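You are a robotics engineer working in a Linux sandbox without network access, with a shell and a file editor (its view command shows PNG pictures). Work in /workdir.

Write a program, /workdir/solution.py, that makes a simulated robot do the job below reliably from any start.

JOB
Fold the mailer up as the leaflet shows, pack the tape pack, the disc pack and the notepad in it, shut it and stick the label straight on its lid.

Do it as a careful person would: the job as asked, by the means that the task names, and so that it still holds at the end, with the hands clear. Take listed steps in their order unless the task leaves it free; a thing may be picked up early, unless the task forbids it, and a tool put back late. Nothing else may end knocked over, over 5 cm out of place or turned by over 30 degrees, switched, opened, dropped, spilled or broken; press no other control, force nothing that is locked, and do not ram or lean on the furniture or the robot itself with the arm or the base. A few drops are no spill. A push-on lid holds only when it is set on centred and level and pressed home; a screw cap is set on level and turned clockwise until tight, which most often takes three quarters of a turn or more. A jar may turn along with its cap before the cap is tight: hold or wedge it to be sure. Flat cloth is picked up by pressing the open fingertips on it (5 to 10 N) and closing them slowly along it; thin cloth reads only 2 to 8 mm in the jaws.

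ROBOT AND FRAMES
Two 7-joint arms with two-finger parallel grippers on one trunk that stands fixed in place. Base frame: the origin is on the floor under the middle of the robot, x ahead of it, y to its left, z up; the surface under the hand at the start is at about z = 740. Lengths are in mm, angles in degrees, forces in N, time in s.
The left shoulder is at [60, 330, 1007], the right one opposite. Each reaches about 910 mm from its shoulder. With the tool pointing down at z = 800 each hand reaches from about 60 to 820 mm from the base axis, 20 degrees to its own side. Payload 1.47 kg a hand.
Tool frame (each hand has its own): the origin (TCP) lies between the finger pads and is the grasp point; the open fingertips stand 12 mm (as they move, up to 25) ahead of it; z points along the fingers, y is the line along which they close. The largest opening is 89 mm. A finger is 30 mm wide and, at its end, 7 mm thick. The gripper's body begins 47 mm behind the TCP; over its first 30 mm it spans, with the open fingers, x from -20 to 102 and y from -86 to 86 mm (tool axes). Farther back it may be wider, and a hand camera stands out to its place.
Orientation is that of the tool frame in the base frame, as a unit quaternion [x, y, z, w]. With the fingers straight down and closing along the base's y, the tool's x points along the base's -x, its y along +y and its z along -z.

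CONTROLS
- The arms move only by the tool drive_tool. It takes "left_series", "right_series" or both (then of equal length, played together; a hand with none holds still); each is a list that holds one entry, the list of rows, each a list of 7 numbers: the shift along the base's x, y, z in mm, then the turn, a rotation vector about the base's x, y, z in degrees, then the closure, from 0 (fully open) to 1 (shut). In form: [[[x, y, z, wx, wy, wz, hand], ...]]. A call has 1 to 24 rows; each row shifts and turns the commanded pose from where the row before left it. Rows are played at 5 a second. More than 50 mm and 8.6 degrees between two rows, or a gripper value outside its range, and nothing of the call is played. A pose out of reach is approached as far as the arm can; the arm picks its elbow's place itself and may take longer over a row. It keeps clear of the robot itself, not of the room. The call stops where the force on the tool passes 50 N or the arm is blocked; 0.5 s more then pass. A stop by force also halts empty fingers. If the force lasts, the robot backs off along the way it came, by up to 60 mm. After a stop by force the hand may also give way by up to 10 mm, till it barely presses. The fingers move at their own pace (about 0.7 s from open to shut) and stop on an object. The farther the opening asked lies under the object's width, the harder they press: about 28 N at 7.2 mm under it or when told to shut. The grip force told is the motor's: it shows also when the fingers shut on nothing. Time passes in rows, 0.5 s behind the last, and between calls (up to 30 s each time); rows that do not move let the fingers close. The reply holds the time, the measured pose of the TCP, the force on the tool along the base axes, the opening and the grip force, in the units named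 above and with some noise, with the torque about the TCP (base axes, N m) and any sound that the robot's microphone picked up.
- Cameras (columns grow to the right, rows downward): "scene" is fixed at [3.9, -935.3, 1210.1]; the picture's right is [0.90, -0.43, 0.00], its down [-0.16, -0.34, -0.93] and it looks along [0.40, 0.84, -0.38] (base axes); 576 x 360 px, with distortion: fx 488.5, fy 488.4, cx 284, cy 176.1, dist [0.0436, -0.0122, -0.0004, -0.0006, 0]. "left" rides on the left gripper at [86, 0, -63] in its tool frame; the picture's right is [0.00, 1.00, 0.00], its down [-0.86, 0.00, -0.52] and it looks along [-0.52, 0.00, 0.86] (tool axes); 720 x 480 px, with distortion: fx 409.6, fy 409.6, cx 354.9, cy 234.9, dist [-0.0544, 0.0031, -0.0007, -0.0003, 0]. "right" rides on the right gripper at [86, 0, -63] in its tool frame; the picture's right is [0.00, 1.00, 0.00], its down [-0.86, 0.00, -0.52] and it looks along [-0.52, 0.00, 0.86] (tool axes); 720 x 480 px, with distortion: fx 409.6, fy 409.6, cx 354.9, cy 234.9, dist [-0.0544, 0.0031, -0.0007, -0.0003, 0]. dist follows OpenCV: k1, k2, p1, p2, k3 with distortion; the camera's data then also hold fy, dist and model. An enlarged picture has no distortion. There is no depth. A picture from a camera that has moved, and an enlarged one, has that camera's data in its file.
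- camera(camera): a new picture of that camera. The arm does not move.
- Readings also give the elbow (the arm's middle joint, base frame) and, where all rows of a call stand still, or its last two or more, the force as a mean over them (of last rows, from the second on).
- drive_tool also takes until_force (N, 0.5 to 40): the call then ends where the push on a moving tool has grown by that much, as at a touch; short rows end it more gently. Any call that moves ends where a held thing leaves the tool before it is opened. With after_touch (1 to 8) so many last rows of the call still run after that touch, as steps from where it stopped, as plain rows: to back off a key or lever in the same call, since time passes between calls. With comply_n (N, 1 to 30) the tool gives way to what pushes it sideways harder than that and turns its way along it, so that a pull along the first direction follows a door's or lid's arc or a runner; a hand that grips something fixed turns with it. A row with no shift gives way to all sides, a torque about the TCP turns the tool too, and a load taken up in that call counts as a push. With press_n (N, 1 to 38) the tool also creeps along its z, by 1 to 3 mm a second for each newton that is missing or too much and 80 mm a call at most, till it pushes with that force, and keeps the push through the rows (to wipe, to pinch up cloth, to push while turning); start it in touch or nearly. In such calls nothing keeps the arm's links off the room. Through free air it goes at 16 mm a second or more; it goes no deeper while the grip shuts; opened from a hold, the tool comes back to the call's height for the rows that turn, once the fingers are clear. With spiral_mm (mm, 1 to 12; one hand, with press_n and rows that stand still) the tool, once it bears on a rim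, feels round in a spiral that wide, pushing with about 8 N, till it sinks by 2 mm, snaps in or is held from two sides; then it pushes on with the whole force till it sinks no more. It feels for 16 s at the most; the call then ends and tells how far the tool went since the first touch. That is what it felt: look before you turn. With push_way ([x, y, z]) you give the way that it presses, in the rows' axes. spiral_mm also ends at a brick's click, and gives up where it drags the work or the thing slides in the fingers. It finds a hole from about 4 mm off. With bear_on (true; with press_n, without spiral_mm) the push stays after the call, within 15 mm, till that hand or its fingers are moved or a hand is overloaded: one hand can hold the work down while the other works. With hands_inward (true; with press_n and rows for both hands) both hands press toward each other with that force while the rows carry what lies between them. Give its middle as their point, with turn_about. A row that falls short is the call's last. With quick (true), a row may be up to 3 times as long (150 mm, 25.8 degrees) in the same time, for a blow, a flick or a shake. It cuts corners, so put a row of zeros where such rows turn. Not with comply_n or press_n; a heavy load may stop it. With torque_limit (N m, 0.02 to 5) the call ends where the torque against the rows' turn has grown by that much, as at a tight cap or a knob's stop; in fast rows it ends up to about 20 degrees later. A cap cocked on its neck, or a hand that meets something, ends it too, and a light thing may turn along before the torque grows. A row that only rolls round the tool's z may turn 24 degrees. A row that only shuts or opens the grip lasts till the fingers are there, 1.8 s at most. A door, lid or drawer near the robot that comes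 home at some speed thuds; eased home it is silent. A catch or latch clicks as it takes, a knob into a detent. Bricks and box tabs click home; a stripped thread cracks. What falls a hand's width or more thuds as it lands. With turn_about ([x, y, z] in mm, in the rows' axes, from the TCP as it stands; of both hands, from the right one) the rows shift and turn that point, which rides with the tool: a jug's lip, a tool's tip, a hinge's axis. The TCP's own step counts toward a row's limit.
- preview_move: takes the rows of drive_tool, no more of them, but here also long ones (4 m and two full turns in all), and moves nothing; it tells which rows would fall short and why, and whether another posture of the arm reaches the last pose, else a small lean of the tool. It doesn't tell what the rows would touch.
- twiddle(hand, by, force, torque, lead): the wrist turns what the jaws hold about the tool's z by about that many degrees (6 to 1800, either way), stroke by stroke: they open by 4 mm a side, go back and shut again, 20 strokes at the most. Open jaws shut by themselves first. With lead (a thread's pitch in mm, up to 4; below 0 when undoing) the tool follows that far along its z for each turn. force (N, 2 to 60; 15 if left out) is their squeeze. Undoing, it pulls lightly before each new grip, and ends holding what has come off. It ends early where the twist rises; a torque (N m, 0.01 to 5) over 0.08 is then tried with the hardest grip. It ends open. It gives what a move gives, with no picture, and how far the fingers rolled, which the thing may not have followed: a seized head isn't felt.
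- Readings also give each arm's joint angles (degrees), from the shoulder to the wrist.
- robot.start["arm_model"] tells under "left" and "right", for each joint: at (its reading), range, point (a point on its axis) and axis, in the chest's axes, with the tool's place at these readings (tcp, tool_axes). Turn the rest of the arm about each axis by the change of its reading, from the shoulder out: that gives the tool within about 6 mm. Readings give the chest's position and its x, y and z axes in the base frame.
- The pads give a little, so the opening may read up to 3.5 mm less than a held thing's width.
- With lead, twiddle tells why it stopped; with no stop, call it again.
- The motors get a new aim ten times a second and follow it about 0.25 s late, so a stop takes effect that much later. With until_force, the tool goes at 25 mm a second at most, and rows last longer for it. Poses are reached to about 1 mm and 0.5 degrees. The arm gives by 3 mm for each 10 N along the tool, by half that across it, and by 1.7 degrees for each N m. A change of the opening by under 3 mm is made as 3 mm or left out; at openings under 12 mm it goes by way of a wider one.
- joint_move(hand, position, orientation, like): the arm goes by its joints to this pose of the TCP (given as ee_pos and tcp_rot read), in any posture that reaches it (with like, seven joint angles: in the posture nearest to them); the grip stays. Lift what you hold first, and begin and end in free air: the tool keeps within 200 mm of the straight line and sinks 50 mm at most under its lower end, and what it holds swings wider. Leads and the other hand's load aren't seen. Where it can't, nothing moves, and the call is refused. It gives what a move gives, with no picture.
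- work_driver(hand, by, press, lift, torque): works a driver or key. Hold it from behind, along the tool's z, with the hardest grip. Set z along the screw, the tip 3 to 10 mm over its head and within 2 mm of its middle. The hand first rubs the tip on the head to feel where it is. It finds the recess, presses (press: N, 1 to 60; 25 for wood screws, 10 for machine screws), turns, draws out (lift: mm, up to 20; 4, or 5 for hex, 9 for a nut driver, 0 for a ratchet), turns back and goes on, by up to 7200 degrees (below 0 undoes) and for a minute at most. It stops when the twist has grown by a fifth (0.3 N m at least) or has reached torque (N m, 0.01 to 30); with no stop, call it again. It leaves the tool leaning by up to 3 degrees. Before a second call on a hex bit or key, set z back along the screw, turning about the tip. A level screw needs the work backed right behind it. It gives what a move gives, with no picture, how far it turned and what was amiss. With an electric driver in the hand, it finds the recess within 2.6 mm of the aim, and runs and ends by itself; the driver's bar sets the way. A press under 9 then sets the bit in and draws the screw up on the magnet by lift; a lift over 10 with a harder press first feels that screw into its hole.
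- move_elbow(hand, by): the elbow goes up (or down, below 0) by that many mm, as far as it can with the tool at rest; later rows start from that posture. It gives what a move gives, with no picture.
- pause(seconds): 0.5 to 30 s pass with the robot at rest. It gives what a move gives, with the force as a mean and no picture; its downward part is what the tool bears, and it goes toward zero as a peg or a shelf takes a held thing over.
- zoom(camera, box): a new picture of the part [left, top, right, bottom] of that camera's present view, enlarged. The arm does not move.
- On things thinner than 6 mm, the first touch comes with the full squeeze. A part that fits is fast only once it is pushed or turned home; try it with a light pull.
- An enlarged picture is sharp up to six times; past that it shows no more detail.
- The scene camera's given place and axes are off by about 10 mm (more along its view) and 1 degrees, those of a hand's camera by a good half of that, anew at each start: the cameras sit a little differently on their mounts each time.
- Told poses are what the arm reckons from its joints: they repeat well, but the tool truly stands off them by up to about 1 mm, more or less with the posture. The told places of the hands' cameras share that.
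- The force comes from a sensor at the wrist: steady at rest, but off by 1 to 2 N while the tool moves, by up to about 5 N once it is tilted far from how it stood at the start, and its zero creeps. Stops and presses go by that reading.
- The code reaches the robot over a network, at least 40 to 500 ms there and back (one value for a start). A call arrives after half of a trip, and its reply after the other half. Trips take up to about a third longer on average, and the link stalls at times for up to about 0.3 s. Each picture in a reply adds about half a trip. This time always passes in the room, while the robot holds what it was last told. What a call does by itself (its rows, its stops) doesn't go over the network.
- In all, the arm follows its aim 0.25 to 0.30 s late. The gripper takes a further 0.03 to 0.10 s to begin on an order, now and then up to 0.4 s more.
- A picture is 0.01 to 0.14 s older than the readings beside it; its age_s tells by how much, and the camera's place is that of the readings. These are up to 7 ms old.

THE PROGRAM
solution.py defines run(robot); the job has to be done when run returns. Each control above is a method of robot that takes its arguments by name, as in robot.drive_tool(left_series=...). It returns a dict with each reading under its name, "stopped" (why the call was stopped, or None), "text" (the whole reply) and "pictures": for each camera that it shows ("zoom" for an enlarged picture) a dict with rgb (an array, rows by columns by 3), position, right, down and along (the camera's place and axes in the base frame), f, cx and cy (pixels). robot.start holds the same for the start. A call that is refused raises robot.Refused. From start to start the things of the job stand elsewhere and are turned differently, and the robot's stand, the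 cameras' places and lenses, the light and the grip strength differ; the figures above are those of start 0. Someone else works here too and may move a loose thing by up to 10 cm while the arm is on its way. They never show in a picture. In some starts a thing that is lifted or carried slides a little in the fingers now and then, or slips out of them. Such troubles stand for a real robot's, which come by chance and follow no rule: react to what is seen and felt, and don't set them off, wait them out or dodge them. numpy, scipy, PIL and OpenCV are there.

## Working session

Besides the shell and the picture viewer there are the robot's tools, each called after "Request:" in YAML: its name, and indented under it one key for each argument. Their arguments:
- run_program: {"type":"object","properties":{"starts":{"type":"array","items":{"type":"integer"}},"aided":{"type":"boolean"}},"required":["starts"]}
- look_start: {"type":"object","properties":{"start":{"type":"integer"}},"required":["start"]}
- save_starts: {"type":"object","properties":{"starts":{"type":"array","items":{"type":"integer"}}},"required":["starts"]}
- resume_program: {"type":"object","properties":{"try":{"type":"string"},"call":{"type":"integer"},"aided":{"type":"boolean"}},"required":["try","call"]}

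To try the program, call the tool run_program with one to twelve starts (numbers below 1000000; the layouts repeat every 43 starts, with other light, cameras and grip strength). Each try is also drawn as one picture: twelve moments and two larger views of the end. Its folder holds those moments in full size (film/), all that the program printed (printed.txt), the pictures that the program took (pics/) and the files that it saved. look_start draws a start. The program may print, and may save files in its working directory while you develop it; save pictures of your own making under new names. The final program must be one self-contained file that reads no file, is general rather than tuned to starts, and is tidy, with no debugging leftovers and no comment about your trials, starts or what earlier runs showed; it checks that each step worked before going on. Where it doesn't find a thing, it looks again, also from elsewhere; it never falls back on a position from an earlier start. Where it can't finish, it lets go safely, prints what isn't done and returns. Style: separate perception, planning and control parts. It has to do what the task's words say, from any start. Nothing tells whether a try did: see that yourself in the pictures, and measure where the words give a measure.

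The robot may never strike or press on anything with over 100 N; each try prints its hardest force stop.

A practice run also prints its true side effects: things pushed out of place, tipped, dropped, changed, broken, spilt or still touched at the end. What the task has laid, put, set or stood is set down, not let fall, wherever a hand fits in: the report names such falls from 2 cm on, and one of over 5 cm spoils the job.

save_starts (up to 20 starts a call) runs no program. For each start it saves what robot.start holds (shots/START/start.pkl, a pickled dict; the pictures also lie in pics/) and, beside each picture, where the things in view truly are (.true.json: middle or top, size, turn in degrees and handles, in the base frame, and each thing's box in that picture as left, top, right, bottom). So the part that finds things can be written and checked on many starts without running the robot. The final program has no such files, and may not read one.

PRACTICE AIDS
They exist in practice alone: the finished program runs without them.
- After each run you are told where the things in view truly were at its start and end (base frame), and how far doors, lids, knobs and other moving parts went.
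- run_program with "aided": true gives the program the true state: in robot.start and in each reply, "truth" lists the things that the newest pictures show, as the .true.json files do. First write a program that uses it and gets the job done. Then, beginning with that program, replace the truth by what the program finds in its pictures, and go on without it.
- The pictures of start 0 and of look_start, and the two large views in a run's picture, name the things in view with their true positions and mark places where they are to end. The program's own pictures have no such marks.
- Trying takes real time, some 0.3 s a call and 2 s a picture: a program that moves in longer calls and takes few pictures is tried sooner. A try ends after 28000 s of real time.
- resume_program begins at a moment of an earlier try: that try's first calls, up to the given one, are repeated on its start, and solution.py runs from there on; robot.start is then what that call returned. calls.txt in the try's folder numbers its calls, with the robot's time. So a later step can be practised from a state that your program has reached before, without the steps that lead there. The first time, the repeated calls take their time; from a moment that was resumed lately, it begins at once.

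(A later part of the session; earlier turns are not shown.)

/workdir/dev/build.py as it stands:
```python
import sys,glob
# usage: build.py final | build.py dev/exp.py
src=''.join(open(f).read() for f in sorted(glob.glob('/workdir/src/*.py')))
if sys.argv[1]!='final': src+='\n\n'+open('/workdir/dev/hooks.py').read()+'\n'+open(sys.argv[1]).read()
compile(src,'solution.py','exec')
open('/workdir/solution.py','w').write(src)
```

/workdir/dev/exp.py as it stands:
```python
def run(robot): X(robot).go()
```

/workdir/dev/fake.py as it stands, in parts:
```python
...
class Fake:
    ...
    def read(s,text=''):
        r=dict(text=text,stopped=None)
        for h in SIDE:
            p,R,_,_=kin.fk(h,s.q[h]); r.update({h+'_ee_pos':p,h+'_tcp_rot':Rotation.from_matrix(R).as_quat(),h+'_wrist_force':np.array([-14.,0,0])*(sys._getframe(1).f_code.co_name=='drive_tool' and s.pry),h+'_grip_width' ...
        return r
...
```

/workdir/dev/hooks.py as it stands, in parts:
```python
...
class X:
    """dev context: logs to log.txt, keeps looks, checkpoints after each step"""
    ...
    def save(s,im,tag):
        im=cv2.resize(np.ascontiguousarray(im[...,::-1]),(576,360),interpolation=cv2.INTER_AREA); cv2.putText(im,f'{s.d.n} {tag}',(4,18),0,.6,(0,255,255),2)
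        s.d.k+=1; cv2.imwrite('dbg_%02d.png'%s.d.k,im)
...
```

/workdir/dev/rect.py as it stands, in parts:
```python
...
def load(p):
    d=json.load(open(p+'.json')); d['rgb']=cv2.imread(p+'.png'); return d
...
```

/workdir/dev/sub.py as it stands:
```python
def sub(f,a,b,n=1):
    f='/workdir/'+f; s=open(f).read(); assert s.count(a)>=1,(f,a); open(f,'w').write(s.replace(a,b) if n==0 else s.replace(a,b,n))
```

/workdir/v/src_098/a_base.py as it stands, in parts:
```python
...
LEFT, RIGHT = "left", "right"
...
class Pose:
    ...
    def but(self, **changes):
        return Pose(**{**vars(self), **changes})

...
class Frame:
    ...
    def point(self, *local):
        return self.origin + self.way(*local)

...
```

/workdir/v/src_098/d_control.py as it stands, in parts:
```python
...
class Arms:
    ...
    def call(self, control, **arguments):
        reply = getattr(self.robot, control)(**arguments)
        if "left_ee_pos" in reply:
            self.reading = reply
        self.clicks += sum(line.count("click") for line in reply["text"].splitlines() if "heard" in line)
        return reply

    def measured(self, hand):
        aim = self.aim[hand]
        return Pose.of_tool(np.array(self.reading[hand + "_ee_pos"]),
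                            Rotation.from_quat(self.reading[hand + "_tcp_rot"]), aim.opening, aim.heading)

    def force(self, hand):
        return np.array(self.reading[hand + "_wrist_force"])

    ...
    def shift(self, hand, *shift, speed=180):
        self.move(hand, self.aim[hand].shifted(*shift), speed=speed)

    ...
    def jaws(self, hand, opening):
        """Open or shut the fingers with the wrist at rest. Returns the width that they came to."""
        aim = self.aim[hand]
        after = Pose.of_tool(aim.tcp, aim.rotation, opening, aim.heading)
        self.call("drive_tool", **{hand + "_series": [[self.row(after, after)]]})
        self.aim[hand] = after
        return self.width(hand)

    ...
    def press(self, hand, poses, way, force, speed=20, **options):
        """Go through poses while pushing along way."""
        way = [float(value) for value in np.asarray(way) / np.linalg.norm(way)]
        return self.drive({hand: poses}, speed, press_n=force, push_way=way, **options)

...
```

View /workdir/v/m.png

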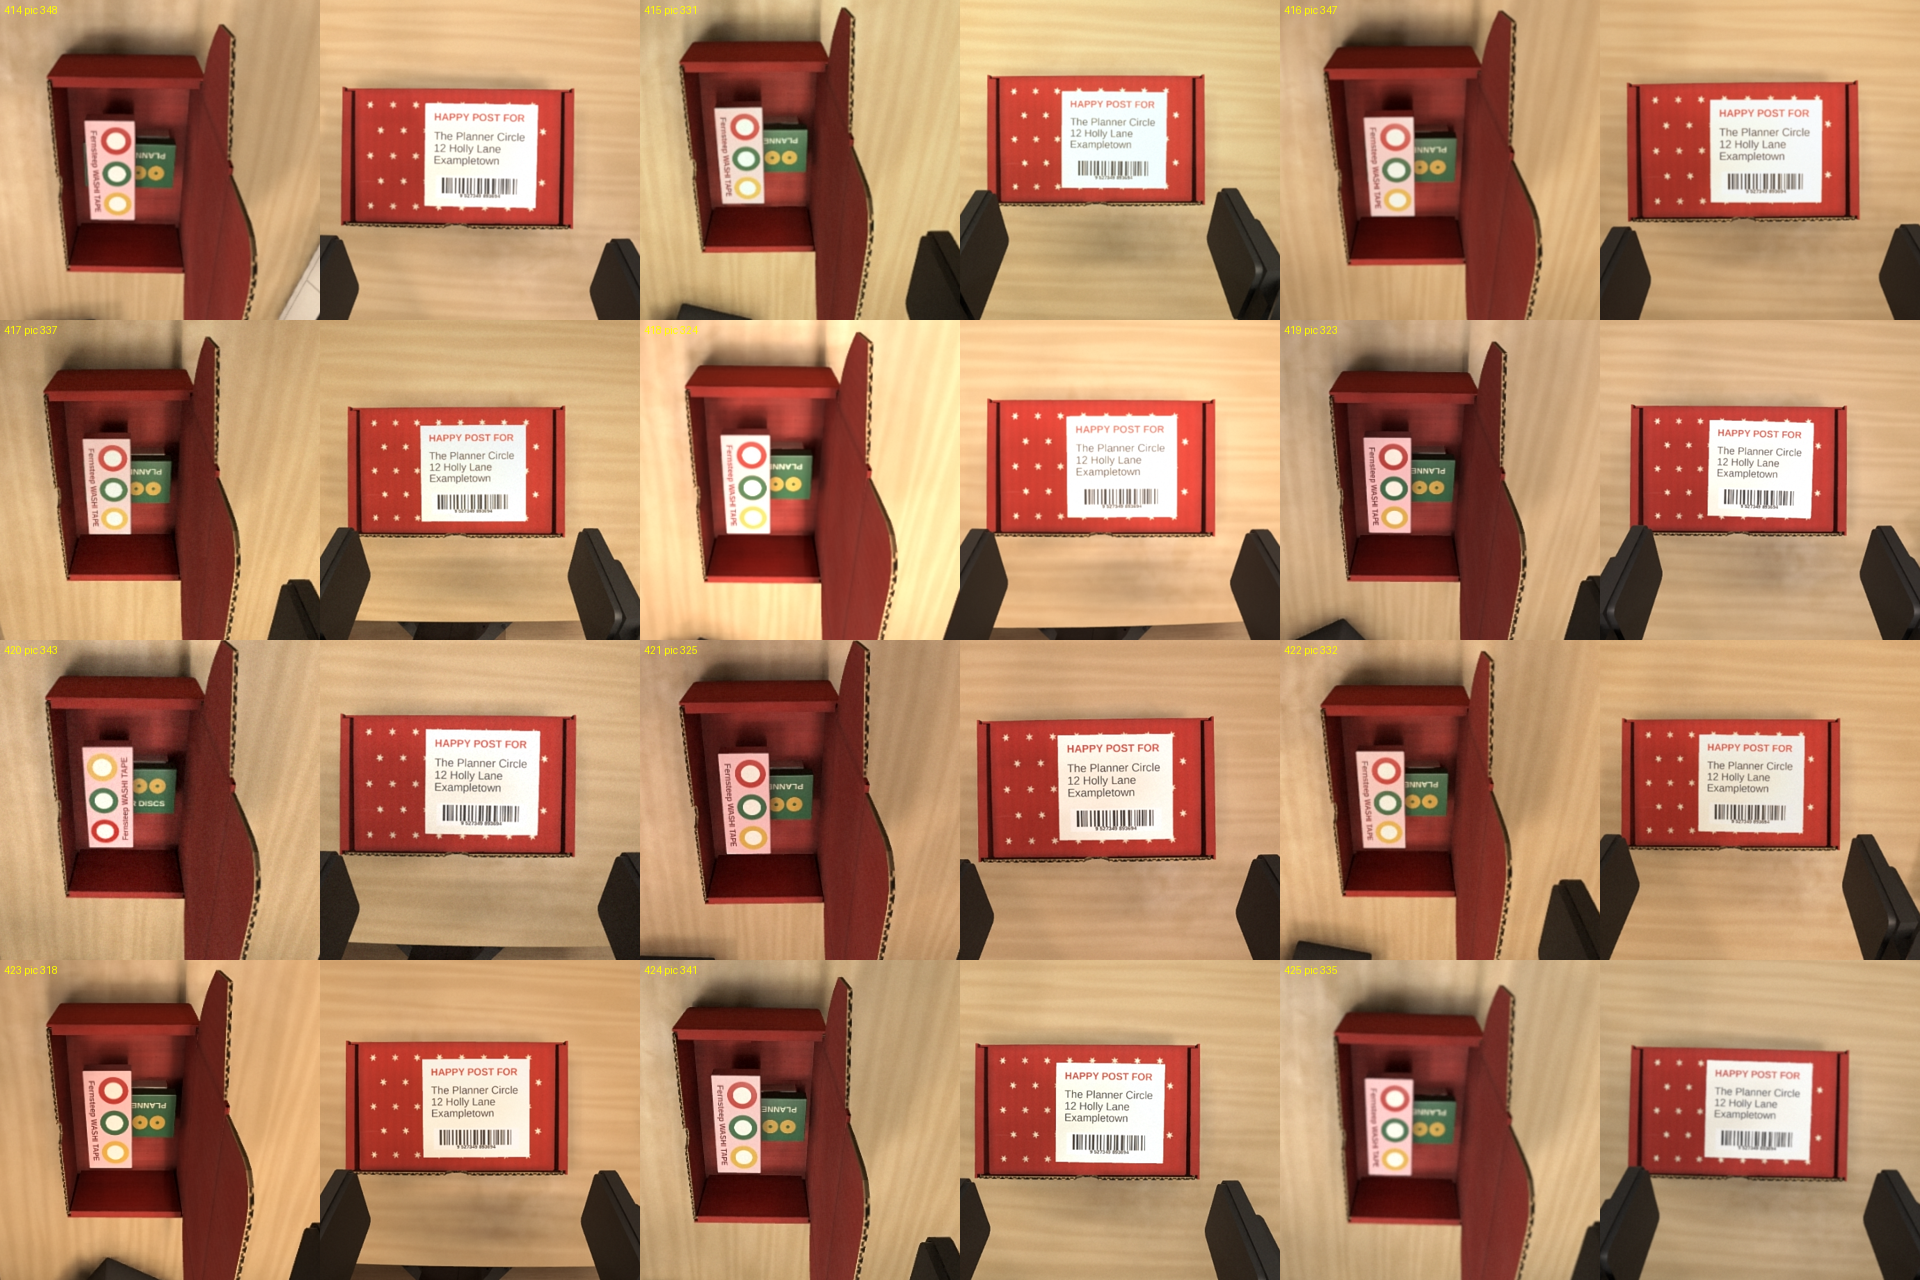

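```bash
cd /workdir && sed -n 186,240p src/e_fold.py; sed -n 304,336p src/e_fold.py; python3 - <<'E'
import glob,re,pickle
for d in sorted(glob.glob('runs/08[34]_*')+glob.glob('runs/092_*')):
    try:
        L=open(d+'/log.txt').read()
    except: continue
    o=[]
    for k in ('LWT','LIW','RWT','RIW'):
        o.append(k+' '+','.join(re.findall(k+r'=(-?\d+)',L)[-3:]))
    print(d[5:],*o,'clicks',len(re.findall('click',L)),sep=' | ')
E
python3 - <<'E'
from PIL import Image
fs=['098_start419/pics/257_left','098_start419/pics/323_left','098_start421/pics/258_left','098_start419/pics/230_right']
W=Image.new('RGB',(1600,1000))
for i,f in enumerate(fs): W.paste(Image.open(f'runs/{f}.png').crop((240,80,480,230) if i<3 else (200,50,560,400)).resize((800,500),Image.LANCZOS).point(lambda v:min(255,v*1.6)),((i%2)*800,(i//2)*500))
W.save('v/m.png')
E
```

```text
        self.arms.move(hand, self.arms.aim[hand].backed(100))

    def side_path(self, hand):
        """The shut fingers' way from under the side panel until that stands upright."""
        side = SIDE[hand]
        return [self.box.pose(hand, (-30 + angle / 4, side * (HALF_WIDTH + 135 * cos(angle) + 14 * sin(angle)),
                                     max(14, 130 * sin(angle) - 4)), 90, (0, side * 45)) for angle in steps(0, 90, 7.5)]

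    def raise_side(self, hand, tipped):
        """While the other hand tips the mailer through these poses, reach under its side panel and stand that up."""
        arms, box, other = self.arms, self.box, OTHER[hand]
        path = self.side_path(hand)
        outside = path[0].shifted(box.way(0, SIDE[hand] * 40, 0))
        arms.travel(hand, outside.shifted(0, 0, 120).but(opening=0))
        arms.move(other, *tipped, speed=70)
        arms.move(hand, outside, path[0], speed=80)
        arms.move(other, *reversed(tipped), speed=70)
        arms.move(hand, *path[1:], speed=90)

    def rolling_pose(self, hand, angle):
        """The inner fingertip on the inner wall when that has been rolled over by this angle."""
        side = SIDE[hand]
        radius = np.interp(angle, (100, 150), (50, 64))
        inner = np.interp(angle, (0, 90, 150), (103, 98, 97)) - radius * sin(angle) + 12 * max(cos(angle), 0)
        opening = np.interp(angle, (55, 90), (0, 1)) * (np.interp(angle, (100, 135), (112, 106)) - inner)
        height = max(77 + radius * cos(angle), 19)
        lean = np.interp(angle, (70, 130), (0, -12)), side * np.interp(angle, (0, 70), (45, 0))
        return self.box.pose(hand, (-3, side * (inner + opening / 2), height), np.interp(angle, (0, 70), (90, 0)),
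                             lean, opening)

    def side_grip(self, hand, opening=0.0):
        """The pose of a hand astride a double side wall, its palm just over the wall's top."""
        return self.box.pose(hand, (-3, SIDE[hand] * 100, 19), 0, (-12, 0), opening)

    def roll_side(self, hand, first, last):
        self.arms.move(hand, *[self.rolling_pose(hand, angle) for angle in steps(first, last, 7)[1:]], speed=50)

    def lock_side(self, hand):
        """Squeeze the double wall shut and press on its top until the tabs click into the floor."""
        arms = self.arms
        tabs = 4 if hand == RIGHT else 2
        arms.move(hand, self.rolling_pose(hand, 172), speed=20)
        for force in (30, 34, 38):
            arms.move(hand, *[self.side_grip(hand)] * 3, speed=20)
            arms.press(hand, [arms.aim[hand].but(opening=9)] * 14, (0, 0, -1), force)
            arms.jaws(hand, 26)
            arms.shift(hand, 0, 0, force * arms.GIVE + 6, speed=50)
            arms.move(hand, self.side_grip(hand, 26), speed=30)
            if arms.clicks >= tabs:
                break
        else:
            raise Failure(f"the {hand} side wall's tabs did not click home")
        self.folded({f"{hand} {part}": 90 for part in ("outer", "top", "inner")})

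    def take_wing(self, hand, angle):
        self.fold_ears(LEFT, FOR_LEFT_SIDE)

    def fold_left_side(self):
        level = self.arms.aim[RIGHT]
        self.raise_side(LEFT, [self.about_y(level, HALF_DEPTH, angle) for angle in steps(0, 24, 4)])
        self.roll_side(LEFT, 0, 90)
        self.folded({"left outer": 88, "left top": 45, "left inner": 45})
        self.leave_front_wall(RIGHT)
        self.eyes.check_mailer(RIGHT, ("back", "lid"))
        self.take_wing(RIGHT, self.folds["back"])
        self.roll_side(LEFT, 90, 165)
        self.lock_side(LEFT)
        self.folded({"front": 90, "back": 88})
        self.arms.move(LEFT, self.side_grip(LEFT), speed=30)
        self.leave_wing(RIGHT)

    def fold_right_side(self):
        arms = self.arms
        arms.park(RIGHT)
        self.carry(LEFT, FOR_RIGHT_SIDE)
        self.eyes.check_mailer(RIGHT, ("back", "lid"))
        arms.park(RIGHT)
        level, edge = arms.aim[LEFT], self.box.point(0, HALF_WIDTH + CARD / 2, 0)
        self.raise_side(RIGHT, [level.turned(edge, spin(self.box.way(-1, 0, 0), angle)) for angle in steps(0, 9, 3)])
        self.roll_side(RIGHT, 0, 165)
        self.lock_side(RIGHT)
        self.folded({"back": 90})
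        arms.move(RIGHT, arms.aim[RIGHT].backed(90))
        arms.park(RIGHT)
        self.carry(LEFT, FOR_PACKING)
        arms.move(LEFT, self.side_grip(LEFT, 26), speed=40)
        arms.move(LEFT, arms.aim[LEFT].backed(110))
        self.check_tray()
083_start100 | LWT  | LIW  | RWT  | RIW  | clicks | 4
083_start104 | LWT  | LIW  | RWT  | RIW  | clicks | 4
083_start105 | LWT  | LIW  | RWT  | RIW  | clicks | 4
083_start107 | LWT  | LIW  | RWT  | RIW  | clicks | 4
083_start108 | LWT  | LIW  | RWT  | RIW  | clicks | 4
083_start110 | LWT  | LIW  | RWT  | RIW  | clicks | 4
083_start123 | LWT  | LIW  | RWT  | RIW  | clicks | 4
083_start132 | LWT  | LIW  | RWT  | RIW  | clicks | 4
083_start95 | LWT  | LIW  | RWT  | RIW  | clicks | 4
083_start96 | LWT  | LIW  | RWT  | RIW  | clicks | 4
083_start97 | LWT  | LIW  | RWT  | RIW  | clicks | 4
083_start98 | LWT  | LIW  | RWT  | RIW  | clicks | 4
084_start129 | LWT  | LIW  | RWT  | RIW  | clicks | 4
084_start130 | LWT  | LIW  | RWT  | RIW  | clicks | 4
084_start134 | LWT  | LIW  | RWT  | RIW  | clicks | 4
084_start135 | LWT  | LIW  | RWT  | RIW  | clicks | 4
084_start152 | LWT  | LIW  | RWT  | RIW  | clicks | 4
084_start154 | LWT  | LIW  | RWT  | RIW  | clicks | 4
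084_start155 | LWT  | LIW  | RWT  | RIW  | clicks | 4
084_start156 | LWT  | LIW  | RWT  | RIW  | clicks | 0
084_start157 | LWT  | LIW  | RWT  | RIW  | clicks | 4
084_start160 | LWT  | LIW  | RWT  | RIW  | clicks | 4
084_start161 | LWT  | LIW  | RWT  | RIW  | clicks | 4
084_start162 | LWT  | LIW  | RWT  | RIW  | clicks | 4
092_start172 | LWT  | LIW  | RWT  | RIW  | clicks | 4
092_start181 | LWT  | LIW  | RWT  | RIW  | clicks | 4
092_start183 | LWT  | LIW  | RWT  | RIW  | clicks | 4
092_start197 | LWT  | LIW  | RWT  | RIW  | clicks | 4
092_start199 | LWT  | LIW  | RWT  | RIW  | clicks | 4
092_start200 | LWT  | LIW  | RWT  | RIW  | clicks | 4
092_start201 | LWT  | LIW  | RWT  | RIW  | clicks | 4
092_start204 | LWT  | LIW  | RWT  | RIW  | clicks | 4
092_start206 | LWT  | LIW  | RWT  | RIW  | clicks | 4
092_start210 | LWT  | LIW  | RWT  | RIW  | clicks | 4
092_start213 | LWT  | LIW  | RWT  | RIW  | clicks | 4
092_start214 | LWT  | LIW  | RWT  | RIW  | clicks | 4
```

View /workdir/v/m.png

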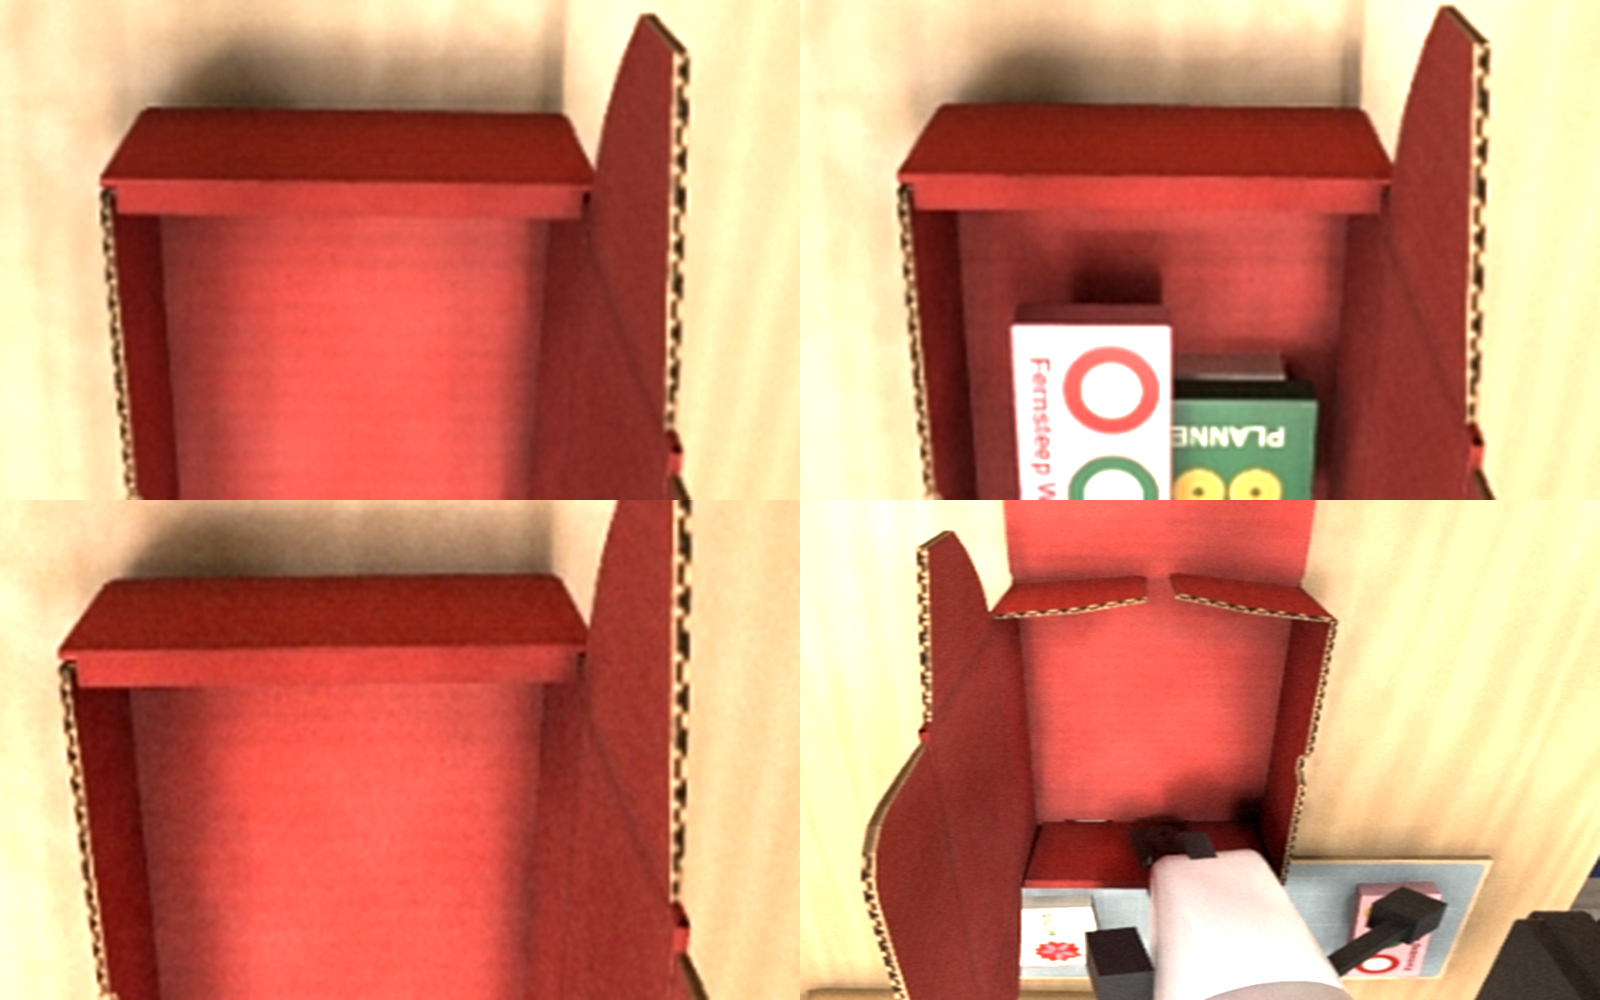

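```bash
cd /workdir; python3 - <<'E'
import glob,pickle,re
for d in sorted(glob.glob('runs/08[34]_*')+glob.glob('runs/092_*')):
    o=[]
    for k in (5,6,7,8,10):
        try: T=pickle.load(open(f'{d}/ck_{k}.pkl','rb'))['T']
        except Exception as e: continue
        o.append('/'.join('%.0f'%T.get('mailer '+n,{}).get('now',-1) for n in('left wall top','right wall top')))
    print(d[5:],*o,end=' || ')
E
echo; grep -h "click" runs/092_start199/log.txt runs/092_start200/log.txt | cut -c1-250; awk '/lock_side/' runs/092_start199/log.txt | sed -E 's/ E\(.*\)J\([^)]*\)//' | cut -c1-150; cat src/g_shut.py
```

```text
083_start100 92/0 91/93 91/93 90/92 90/92 || 083_start104 91/0 90/92 90/92 89/91 89/91 || 083_start105 92/0 91/92 91/92 90/91 90/91 || 083_start107 93/0 92/92 92/92 92/91 91/91 || 083_start108 93/0 92/92 92/92 91/91 91/91 || 083_start110 91/0 90/92 90/92 90/91 90/91 || 083_start123 90/0 89/90 89/90 89/89 89/89 || 083_start132 91/0 90/93 90/93 89/92 89/92 || 083_start95 92/0 91/91 91/91 90/90 90/90 || 083_start96 92/0 91/93 91/93 90/92 90/92 || 083_start97 90/0 89/92 89/92 88/91 88/91 || 083_start98 92/0 91/91 91/91 90/90 90/90 || 084_start129 92/0 91/93 91/93 90/92 90/92 || 084_start130 91/0 90/92 90/92 89/91 89/91 || 084_start134 91/0 90/92 90/92 89/91 89/91 || 084_start135 91/0 90/93 90/93 89/92 89/92 || 084_start152 91/0 90/92 90/92 90/91 89/91 || 084_start154 92/0 91/91 91/91 90/90 90/90 || 084_start155 90/0 89/91 89/91 88/90 88/90 || 084_start156 || 084_start157 90/0 89/92 || 084_start160 91/0 90/91 90/91 90/90 90/90 || 084_start161 91/0 90/92 || 084_start162 93/0 92/92 92/92 91/91 91/91 || 092_start172 90/0 89/91 89/91 88/90 88/90 || 092_start181 93/0 92/93 92/93 91/92 91/92 || 092_start183 92/0 91/92 91/92 90/91 90/91 || 092_start197 90/0 90/92 90/92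 89/91 89/91 || 092_start199 91/0 90/91 90/91 89/90 89/90 || 092_start200 90/0 89/94 89/94 88/93 88/93 || 092_start201 93/0 92/92 92/92 91/92 91/91 || 092_start204 92/0 91/91 91/91 90/90 90/90 || 092_start206 92/0 91/92 91/92 90/92 90/91 || 092_start210 92/0 90/92 90/92 90/91 90/91 || 092_start213 92/0 91/92 91/92 90/91 90/91 || 092_start214 89/0 88/92 88/92 87/91 87/91 || 
   >> 180 heard: click, click
   >> 204 heard: click, click
   >> 180 heard: click, click
   >> 204 heard: click, click
178 lock_side L(-4,95,20)F(-1,-2,5)w23.2g16 lWT=86 lIW=80 M(-1,1,1) -0 t0
179 lock_side L(-3,101,21)F(-1,1,8)w9.6g25 lWT=71 lIW=109 M(0,0,1) -0 t0
180 lock_side L(-4,100,11)F(-9,7,30)w10.4g5 F=88 lWT=91 lIW=88 M(1,0,1) -0 t0
181 lock_side L(-5,101,11)F(1,0,1)w26.4g0  M(1,0,2) -0 t0
182 lock_side L(-2,99,22)F(0,0,0)w26.4g0  
183 lock_side L(-3,100,19)F(0,0,0)w26.4g0  
202 lock_side R(-3,-96,20)F(0,3,1)w20.4g9 rIW=89 rWT=80 M(2,0,2) 0 t0
203 lock_side R(-3,-100,21)F(0,0,5)w9.2g28 rIW=109 rWT=71 M(2,1,2) 0 t0
204 lock_side R(-2,-98,10)F(-10,-10,31)w9.6g3 rIW=88 rWT=92 M(2,1,1) 0 t0
205 lock_side R(-4,-100,11)F(0,0,0)w26.4g0  M(1,0,2) 0 t0
206 lock_side R(-1,-99,19)F(0,0,0)w26.4g0  
207 lock_side R(-3,-99,19)F(0,0,0)w26.4g0  


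# ---------------------------------------------------------------- control: shutting the lid

class Closer(Work):
    """Creases the lid's flap and wings and tucks them into the tray."""

    HINGE_Z = WALL + CARD / 2

    def flap_grip(self, angle, opening=0.0):
        """The pose of the left hand on the flap when that is folded by this angle."""
        upright = self.box.pose(LEFT, (HALF_DEPTH, 64, 228), 270, (0, 66), opening)
        return upright.turned(self.box.point(HALF_DEPTH, 0, self.HINGE_Z + LID), spin(self.box.way(0, -1, 0), angle))

    def crease_flap(self, top=105, rest=50):
        arms, ready = self.arms, self.flap_grip(0, 60)
        arms.move(LEFT, ready.backed(60).shifted(self.box.way(-120, 60, 0)), ready.backed(60))
        arms.move(LEFT, ready, self.flap_grip(0), self.flap_grip(0), speed=80)
        self.must_hold(LEFT, "lid's flap")
        arms.move(LEFT, *map(self.flap_grip, steps(0, top, 6)), speed=80)
        arms.move(LEFT, *map(self.flap_grip, steps(top, rest, 6)), speed=80)
        arms.move(LEFT, self.flap_grip(rest, 50), speed=40)
        arms.move(LEFT, arms.aim[LEFT].backed(110))
        self.folded({"flap": rest})

    def wing_push(self, hand, angle):
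        """The shut fingers on the outside of a wing that is folded by this angle."""
        side, radius = SIDE[hand], 40
        x = HALF_DEPTH - radius * sin(angle) + np.interp(angle, (0, 90, 150), (14, 0, -6))
        y = 92 + radius * cos(angle) + 10 * sin(angle)
        return self.box.pose(hand, (x, side * y, 116), 270, (np.interp(angle, (30, 140), (0, -28)), side * 52))

    def crease_wing(self, hand, top=163):
        arms = self.arms
        start = self.wing_push(hand, 0).shifted(self.box.way(16, 0, 0))
        arms.move(hand, start.backed(70), start)
        arms.move(hand, *[self.wing_push(hand, angle) for angle in steps(0, top, 8)], speed=70)
        arms.wait(8)
        arms.move(hand, *[self.wing_push(hand, angle) for angle in steps(top, 70, 10)], speed=70)
        arms.move(hand, arms.aim[hand].backed(70))
        self.folded({f"{hand} wing": 93})

    def on_lid(self, lid):
        """The point on the lid's outside that the rear finger bears on."""
        radius = LID - 62
        return vec(HALF_DEPTH - radius * sin(lid) + 2 * cos(lid), 0, self.HINGE_Z + radius * cos(lid) + 2 * sin(lid))

    def on_flap(self, lid, flap):
        """The point on the flap's outside that the front finger bears on."""
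        edge = vec(HALF_DEPTH - LID * sin(lid), 0, self.HINGE_Z + LID * cos(lid))
        return edge + 46 * vec(-sin(lid + flap), 0, cos(lid + flap)) + 2 * vec(cos(lid + flap), 0, sin(lid + flap))

    def cage(self, lid, flap=122):
        """The right hand astride lid and flap, which keeps the flap folded well under."""
        front, rear = self.on_flap(lid, flap), self.on_lid(lid)
        span = rear - front
        lean = np.degrees(np.arctan2(-span[2], span[0]))
        return self.box.pose(RIGHT, (front + rear) / 2, 270, (lean, 0), np.linalg.norm(span))

    def tuck_path(self):
        """The right hand's way in three legs: fold the flap under, bring it into the tray, lay the lid down."""
        box, last, first = self.box, self.cage(62), np.clip(self.folds["lid"], 0, 45)
        lean = box.local(box.origin + vec(*last.lean, 0))[0]
        hinge, leaning = box.point(HALF_DEPTH, 0, self.HINGE_Z), spin(box.way(0, -1, 0), first)
        fold = [box.pad_pose(RIGHT, self.on_flap(max(flap - 70, 0) / 8, flap), (1, 0, 0), 270, (22, 0), 62)
                .turned(hinge, leaning) for flap in steps(30, 112, 8)]
        lower = [self.cage(lid) for lid in steps(first + 12, 62, 4)]
        lay = [box.pad_pose(RIGHT, self.on_lid(lid), (-1, 0, 0), 270, (np.interp(lid, (62, 76), (lean, 0)), 0),
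                            np.interp(lid, (62, 76), (last.opening, 68))) for lid in steps(62, 90, 3)]
        return fold, lower, lay

    def crease_flap_and_wings(self):
        arms = self.arms
        self.check_tray()
        arms.travel(LEFT, self.box.pose(LEFT, (-60, 240, 240), 270))
        self.take_wall(RIGHT)
        if not self.folds.get("flap"):
            self.crease_flap()
        self.crease_wing(LEFT)
        self.leave_wall(RIGHT)
        arms.travel(RIGHT, self.box.pose(RIGHT, (-60, -240, 240), 270))
        self.take_wall(LEFT)
        self.crease_wing(RIGHT)
        self.leave_wall(LEFT)
        arms.park(LEFT)
        view = self.eyes.check_mailer(RIGHT, ("lid", "flap"))
        if not all(is_folded(view, self.eyes.mailer, f"{hand} wing") for hand in SIDE):
            raise Failure("the lid's wings do not stay folded")

    def hold_tray(self):
        """Bear on the left wall's outer edge, since the tray is too light to stay put while lid and flap are bent."""
        arms, above = self.arms, self.box.pose(LEFT, (-15, 110, 85), 270, (0, 25))
        arms.travel(LEFT, above.backed(70))
        arms.move(LEFT, above, speed=80)
        self.hold_down(22)
        if arms.aim[LEFT].tip[2] < TABLE + WALL - 10:
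            raise Failure("the left hand slipped off the side wall")

    def tuck_in(self):
        arms = self.arms
        self.hold_tray()
        fold, lower, lay = self.tuck_path()
        arms.travel(RIGHT, fold[0].shifted(0, 0, 40))
        arms.move(RIGHT, *fold, speed=60)
        arms.move(RIGHT, *lower, *lay, speed=50)
        arms.move(RIGHT, arms.aim[RIGHT].shifted(0, 0, 50).but(opening=80), speed=60)
        arms.ease_off(LEFT)
        arms.move(LEFT, arms.aim[LEFT].backed(90))
        arms.park(LEFT)
        self.folded({"lid": 78, "flap": 100})
        self.eyes.check_mailer(RIGHT, ("lid",))
        if self.folds["lid"] < 62:
            raise Failure("the lid's flap did not go into the mailer")

    def shut(self):
        arms = self.arms
        for step in (self.crease_flap_and_wings, self.tuck_in):
            self.insist(step, ("lid", "flap"))
        for force in (12, 16, 20):
            arms.move(RIGHT, self.box.pose(RIGHT, (-40, 0, 130), 180, opening=70))
            arms.move(RIGHT, self.box.pose(RIGHT, (-40, 0, 80), 180, opening=70), speed=30)
            arms.press(RIGHT, [arms.aim[RIGHT]] * 10, (0, 0, -1), force)
            home = arms.aim[RIGHT].tip[2] < TABLE + WALL + CARD
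            arms.shift(RIGHT, 0, 0, 40, speed=40)
            self.folded({"lid": 86, "flap": 90})
            self.eyes.check_mailer(RIGHT, ("lid",))
            if home and self.folds["lid"] > 81:
                self.folded({"lid": 91})
                return
        raise Failure("the lid does not stay shut")
```

```bash
cd /workdir && paste <(sed -n 166,212p runs/098_start419/calls.txt) <(sed -n 167,213p runs/098_start421/calls.txt); sed -n '/== fold_left_side/,/^CK 6/p' runs/092_start199/log.txt | sed -E 's/ E\(.*\)J\([^)]*\)//' | cut -c1-130 | sed -n 14,45p
```

```text
166 353.4 s drive_tool	167 400.9 s drive_tool
167 356.6 s drive_tool	168 406.5 s drive_tool
168 361.9 s drive_tool	169 408.1 s drive_tool
169 363.3 s drive_tool	170 410.6 s drive_tool
170 364.7 s drive_tool	171 412.7 s drive_tool
171 366.4 s drive_tool	172 415.1 s joint_move
172 368.7 s joint_move	173 417.0 s drive_tool
173 370.2 s drive_tool	174 417.5 s camera
174 370.4 s camera	175 420.8 s drive_tool
175 373.4 s drive_tool	176 425.8 s drive_tool
176 377.8 s drive_tool	177 429.6 s drive_tool
177 380.8 s drive_tool	178 430.9 s drive_tool
178 382.3 s drive_tool	179 433.1 s drive_tool
179 384.2 s drive_tool	180 437.0 s drive_tool
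180 388.1 s drive_tool	181 439.7 s drive_tool
181 390.3 s drive_tool	182 441.5 s drive_tool
182 391.6 s drive_tool	183 442.7 s drive_tool
183 392.6 s drive_tool	184 444.1 s drive_tool
184 393.8 s drive_tool	185 445.6 s drive_tool
185 394.9 s drive_tool	186 447.2 s drive_tool
186 396.1 s drive_tool	187 448.8 s drive_tool
187 397.4 s drive_tool	188 451.0 s joint_move
188 399.5 s joint_move	189 453.3 s drive_tool
189 403.1 s drive_tool	190 457.1 s joint_move
190 406.2 s joint_move	191 459.3 s drive_tool
191 407.3 s drive_tool	192 459.7 s camera
192 407.6 s camera	193 462.9 s joint_move
193 410.7 s joint_move	194 467.1 s joint_move
194 414.3 s joint_move	195 469.2 s drive_tool
195 416.1 s drive_tool	196 471.0 s drive_tool
196 417.6 s drive_tool	197 474.3 s drive_tool
197 420.6 s drive_tool	198 476.6 s drive_tool
198 422.1 s drive_tool	199 480.0 s drive_tool
199 425.3 s drive_tool	200 485.8 s drive_tool
200 430.8 s drive_tool	201 488.9 s drive_tool
201 433.6 s drive_tool	202 490.2 s drive_tool
202 435.1 s drive_tool	203 491.9 s drive_tool
203 436.6 s drive_tool	204 495.6 s drive_tool
204 440.2 s drive_tool	205 498.4 s drive_tool
205 442.7 s drive_tool	206 500.0 s drive_tool
206 444.0 s drive_tool	207 501.3 s drive_tool
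207 445.0 s drive_tool	208 503.0 s drive_tool
208 446.4 s drive_tool	209 505.0 s drive_tool
209 448.1 s drive_tool	210 507.5 s joint_move
210 450.2 s joint_move	211 509.8 s drive_tool
211 453.8 s drive_tool	212 511.2 s drive_tool
212 455.2 s drive_tool	213 513.0 s drive_tool
174 SEE fold_left_si ag 0.91 err [-0.1 -1.1] -0.1 moved -2,2 back 72/72 lid -0/0
175 take_wing R(117,-176,167)F(0,1,0)w70.4g0  M(0,-1,1) -0 t0
176 take_wing R(62,-118,136)F(0,0,4)w3.2g25 B=89 Lid=2 lBE=90 M(0,1,2) -0 t0
177 roll_side L(-4,92,20)F(0,-2,2)w27.2g6 lWT=98 lIW=64 M(0,0,2) -0 t0
178 lock_side L(-4,95,20)F(-1,-2,5)w23.2g16 lWT=86 lIW=80 M(-1,1,1) -0 t0
179 lock_side L(-3,101,21)F(-1,1,8)w9.6g25 lWT=71 lIW=109 M(0,0,1) -0 t0
   >> 180 heard: click, click
180 lock_side L(-4,100,11)F(-9,7,30)w10.4g5 F=88 lWT=91 lIW=88 M(1,0,1) -0 t0
181 lock_side L(-5,101,11)F(1,0,1)w26.4g0  M(1,0,2) -0 t0
182 lock_side L(-2,99,22)F(0,0,0)w26.4g0  
183 lock_side L(-3,100,19)F(0,0,0)w26.4g0  
184 fold_left_si L(-3,100,20)F(-1,0,1)w9.6g28  
185 leave_wing R(66,-117,135)F(0,0,0)w50.0g0  
186 leave_wing R(67,-175,175)F(0,1,0)w50.0g0 Lid=0 
CK 5 186 t 359.9 box 450,-64 0
== fold_right_side
187 fold_right_s R(68,-175,311)F(0,0,0)w50.0g0  
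188 fold_right_s* R(-1,-356,311)F(0,0,0)w50.0g0  
189 carry L(-3,100,20)F(0,0,3)w9.6g28  M(1,0,2) 0 t0
190 fold_right_s* R(10,-114,314)F(1,0,0)w50.0g0  
191 fold_right_s R(10,-114,325)F(0,1,0)w88.8g0  
192 SEE fold_right_s ag 0.90 err [1.1 0.7] 0.1 moved 0,-1 back 89/90 lid 2/1
193 fold_right_s* R(-39,-519,311)F(0,1,0)w88.8g0  
194 raise_side* R(-30,-287,319)F(0,0,0)w88.8g0  
195 raise_side R(-30,-278,133)F(0,0,0)w0.0g22  
196 raise_side L(-2,103,20)F(0,-2,3)w9.6g28  M(1,1,17) 0 t9
197 raise_side R(-30,-238,14)F(0,0,0)w0.0g23  M(1,1,18) -1 t9
198 raise_side L(-2,101,20)F(0,0,3)w9.6g28 rIW=5 rOW=11 rWT=6 M(2,0,3) 0 t1
199 raise_side R(-7,-117,126)F(0,0,0)w0.0g22 rIW=7 rOW=83 rWT=8 M(2,1,2) 0 t0
200 roll_side R(-3,-80,73)F(0,0,1)w64.3g0 rFE=89 rBE=89 rIW=11 rOW=86 rWT=88 M(1,0,2) 0 t0
201 roll_side R(-4,-92,19)F(0,3,0)w27.6g5 rIW=64 rOW=89 rWT=98 M(2,-1,2) 0 t0
202 lock_side R(-3,-96,20)F(0,3,1)w20.4g9 rIW=89 rWT=80 M(2,0,2) 0 t0
```

```bash
cd /workdir && cat > dev/exp_tab.py <<'E'
def run(robot):
    print([l for l in robot.start['text'].split('\n') if l.startswith(('heard','stop','left_ee','left_wrist','left_grip'))])
    x=X(robot); a=x.arms
    def show(tag):
        r=a.call('camera',camera='scene'); a.call('camera',camera='right'); T=x.d.T
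        print(tag,a.clicks,[(n,T.get('mailer '+n,{}).get('now')) for n in('left wall top','left inner wall','left outer wall','front wall','back wall','left front ear','left back ear')],a.measured(LEFT).tip,a.force(LEFT),T['mailer']['centre'] if 'mailer' in T else '')
    a.aim[LEFT]=a.aim[LEFT].but(opening=9); a.aim[LEFT]=a.measured(LEFT)
    show('pressed')
    a.jaws(LEFT,26); a.shift(LEFT,0,0,24,speed=50); show('lifted')
    a.shift(LEFT,0,0,-15,speed=30); a.jaws(LEFT,0); show('squeezed')
    a.press(LEFT,[a.aim[LEFT].but(opening=9)]*14,(0,0,-1),34); show('pressed again')
    a.jaws(LEFT,26); a.shift(LEFT,0,0,26,speed=50); show('lifted')
E
python3 dev/build.py dev/exp_tab.py
```

```text
(no output)
```

Request:
resume_program:
  try: "098_start419"
  call: 180
  aided: true

```text
start 419: the program ran to its end; ended at 404 s after 17 calls; force stops 0; side effects: parcel right dust is still touched; picture: runs/099_start419/film.png
truly, at the start (base frame, mm): mailer middle [436.0, -67.0, 741.0], turned -66.0 degrees; tape pack middle [345.0, 339.0, 756.0], turned -87.0 degrees; mailer inside top [439.0, -66.0, 743.0], turned -66.0 degrees; disc pack middle [445.0, 340.0, 756.0], turned -94.0 degrees; notepad middle [545.0, 340.0, 756.0], turned -85.0 degrees; label middle [331.0, -408.0, 815.0], turned -58.0 degrees; mailer left inner wall middle [346.0, 133.0, 741.0], turned to 0.0 degrees (shut 90.0, open 0.0); mailer left wall top middle [362.0, 97.0, 741.0], turned to 0.0 degrees (shut 90.0, open 0.0); mailer right outer wall middle [493.0, -195.0, 741.0], turned to 0.0 degrees (shut 90.0, open 0.0); mailer left back ear middle [472.0, 89.0, 741.0], turned to 0.0 degrees (shut 90.0, open 0.0); goods board middle [445.0, 340.0, 744.0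], turned -90.0 degrees; mailer front wall middle [346.0, -107.0, 741.0], turned to 0.0 degrees (shut 90.0, open 0.0); mailer right front ear middle [400.0, -223.0, 741.0], turned to -0.0 degrees (shut 90.0, open 0.0); mailer left outer wall middle [378.0, 60.0, 741.0], turned to 0.0 degrees (shut 90.0, open 0.0); mailer right wall top middle [509.0, -232.0, 741.0], turned to 0.0 degrees (shut 90.0, open 0.0); mailer back wall middle [525.0, -27.0, 741.0], turned to -0.0 degrees (shut 90.0, open 0.0)
truly, at the end (base frame, mm): mailer middle [460.0, -47.0, 742.0], turned -90.0 degrees; tape pack middle [345.0, 339.0, 756.0], turned -87.0 degrees; mailer inside top [464.0, -47.0, 743.0], turned -90.0 degrees; disc pack middle [445.0, 340.0, 756.0], turned -94.0 degrees; notepad middle [545.0, 340.0, 756.0], turned -85.0 degrees; label middle [331.0, -408.0, 815.0], turned -58.0 degrees; mailer left inner wall middle [460.0, 49.0, 779.0], turned to 89.4 degrees (shut 90.0, open 0.0); mailer left outer wall middle [459.0, 56.0, 778.0], turned to 89.6 degrees (shut 90.0, open 0.0); mailer right lid wing middle [522.0, -166.0, 875.0], turned to 0.3 degrees (shut 90.0, open 0.0); mailer left front ear middle [425.0, 53.0, 778.0], turned to 89.5 degrees (shut 90.0, open 0.0); mailer left wall top middle [460.0, 53.0, 815.0], turned to 90.0 degrees (shut 90.0, open 0.0); mailer left back ear middle [493.0, 53.0, 777.0], turned to 89.5 degrees (shut 90.0, open 0.0); mailer front wall middle [397.0, -47.0, 778.0], turned to 88.0 degrees (shut 90.0, open 0.0); mailer left lid wing middle [520.0, 73.0, 875.0], turned to 1.2 degrees (shut 90.0, open 0.0); mailer back wall middle [522.0, -47.0, 778.0], turned to 89.9 degrees (shut 90.0, open 0.0); mailer right back ear middle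 [495.0, -150.0, 777.0], turned to 83.6 degrees (shut 90.0, open 0.0)
truly, parts that move: mailer left inner wall turns from 90 (shut) to 0 (open) degrees: 0 at the start, 0 to 109.6 on the way, 89.4 at the end; mailer left wall top turns from 90 (shut) to 0 (open) degrees: 0 at the start, 0 to 98.7 on the way, 90 at the end; mailer right outer wall turns from 90 (shut) to 0 (open) degrees: 0 at the start, 0 to 0.6 on the way, 0.4 at the end; mailer left back ear turns from 90 (shut) to 0 (open) degrees: 0 at the start, -20 to 147.2 on the way, 89.5 at the end; mailer front wall turns from 90 (shut) to 0 (open) degrees: 0 at the start, 0 to 149.9 on the way, 88 at the end; mailer right front ear turns from 90 (shut) to 0 (open) degrees: -0 at the start, -34.3 to 141.1 on the way, 80.9 at the end; mailer left outer wall turns from 90 (shut) to 0 (open) degrees: 0 at the start, 0 to 89.9 on the way, 89.6 at the end; mailer right wall top turns from 90 (shut) to 0 (open) degrees: 0 at the start, 0 to 0.1 on the way, 0.1 at the end
['left_ee_pos: [452.5, 51.8, 777.5]', 'left_wrist_force: [-5.0, 7.0, 28.8]', 'left_grip_width: 10.8']
pressed 0 [('left wall top', 69.3), ('left inner wall', 109.6), ('left outer wall', 89.9), ('front wall', 87.2), ('back wall', 89.8), ('left front ear', 89.6), ('left back ear', 89.6)] [457.8  51.8 752.6] [-5.   7.  28.8] [461.0, -48.0, 742.0]
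lifted 2 [('left wall top', 81.1), ('left inner wall', 98.2), ('left outer wall', 89.7), ('front wall', 87.9), ('back wall', 89.8), ('left front ear', 89.5), ('left back ear', 89.6)] [456.6  50.8 763.6] [ 0.3 -0.4  0. ] [460.0, -47.0, 742.0]
squeezed 2 [('left wall top', 81.7), ('left inner wall', 98.6), ('left outer wall', 89.7), ('front wall', 87.9), ('back wall', 89.8), ('left front ear', 89.6), ('left back ear', 89.6)] [458.   52.4 761.8] [-0.2  1.7  0. ] [460.0, -48.0, 742.0]
pressed again 2 [('left wall top', 90.9), ('left inner wall', 89.5), ('left outer wall', 89.7), ('front wall', 88.0), ('back wall', 89.9), ('left front ear', 89.6), ('left back ear', 89.6)] [459.1  51.3 750.2] [-9.9  9.7 34.3] [460.0, -48.0, 742.0]
lifted 2 [('left wall top', 90.0), ('left inner wall', 89.4), ('left outer wall', 89.6), ('front wall', 88.0), ('back wall', 89.9), ('left front ear', 89.5), ('left back ear', 89.5)] [458.4  50.6 760. ] [ 0.6 -0.2 -0.1] [460.0, -47.0, 742.0]
```

```bash
cd /workdir && python3 - <<'E'
exec(open('dev/sub.py').read())
f='src/e_fold.py'
sub(f,'''        """Squeeze the double wall shut and press on its top until the tabs click into the floor."""
''','''        """Squeeze the double wall shut and press on its top until the tabs click into the floor.

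        Tabs that click only as the hand lets go are not fully home, and are pressed once more.
        """
''')
sub(f,'''(0, 0, -1), force)
            arms.jaws(hand, 26)''','''(0, 0, -1), force)
            home = arms.clicks >= tabs
            arms.jaws(hand, 26)''')
sub(f,'''            if arms.clicks >= tabs:
                break
        else:
            raise''','''            if home:
                break
        if arms.clicks < tabs:
            raise''')
from PIL import Image,ImageDraw
fs=['425/pics/258','425/pics/260','425/pics/272','425/pics/274','414/pics/281','414/pics/293','414/pics/296','414/pics/324','415/pics/259','415/pics/262','416/pics/300','422/pics/306']
W=Image.new('RGB',(4*480,3*320))
for i,f in enumerate(fs):
    a=Image.open(f'runs/098_start{f}_left.png').resize((480,320)); ImageDraw.Draw(a).text((4,4),f,fill='blue'); W.paste(a,((i%4)*480,(i//4)*320))
W.save('v/m.png')
E
sed -n 220,240p runs/098_start425/calls.txt | tr '\n' ';'
```

```text
220 418.3 s drive_tool;221 418.4 s camera;222 424.0 s drive_tool;223 424.0 s camera;224 424.9 s drive_tool;225 426.6 s drive_tool;226 428.0 s drive_tool;227 429.2 s drive_tool;228 430.0 s drive_tool;229 431.0 s drive_tool;230 432.1 s drive_tool;231 433.6 s drive_tool;232 434.5 s joint_move;233 435.7 s drive_tool;234 435.7 s camera;235 441.2 s drive_tool;236 441.3 s camera;237 442.2 s drive_tool;238 443.6 s drive_tool;239 445.5 s drive_tool;240 446.7 s drive_tool;
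```

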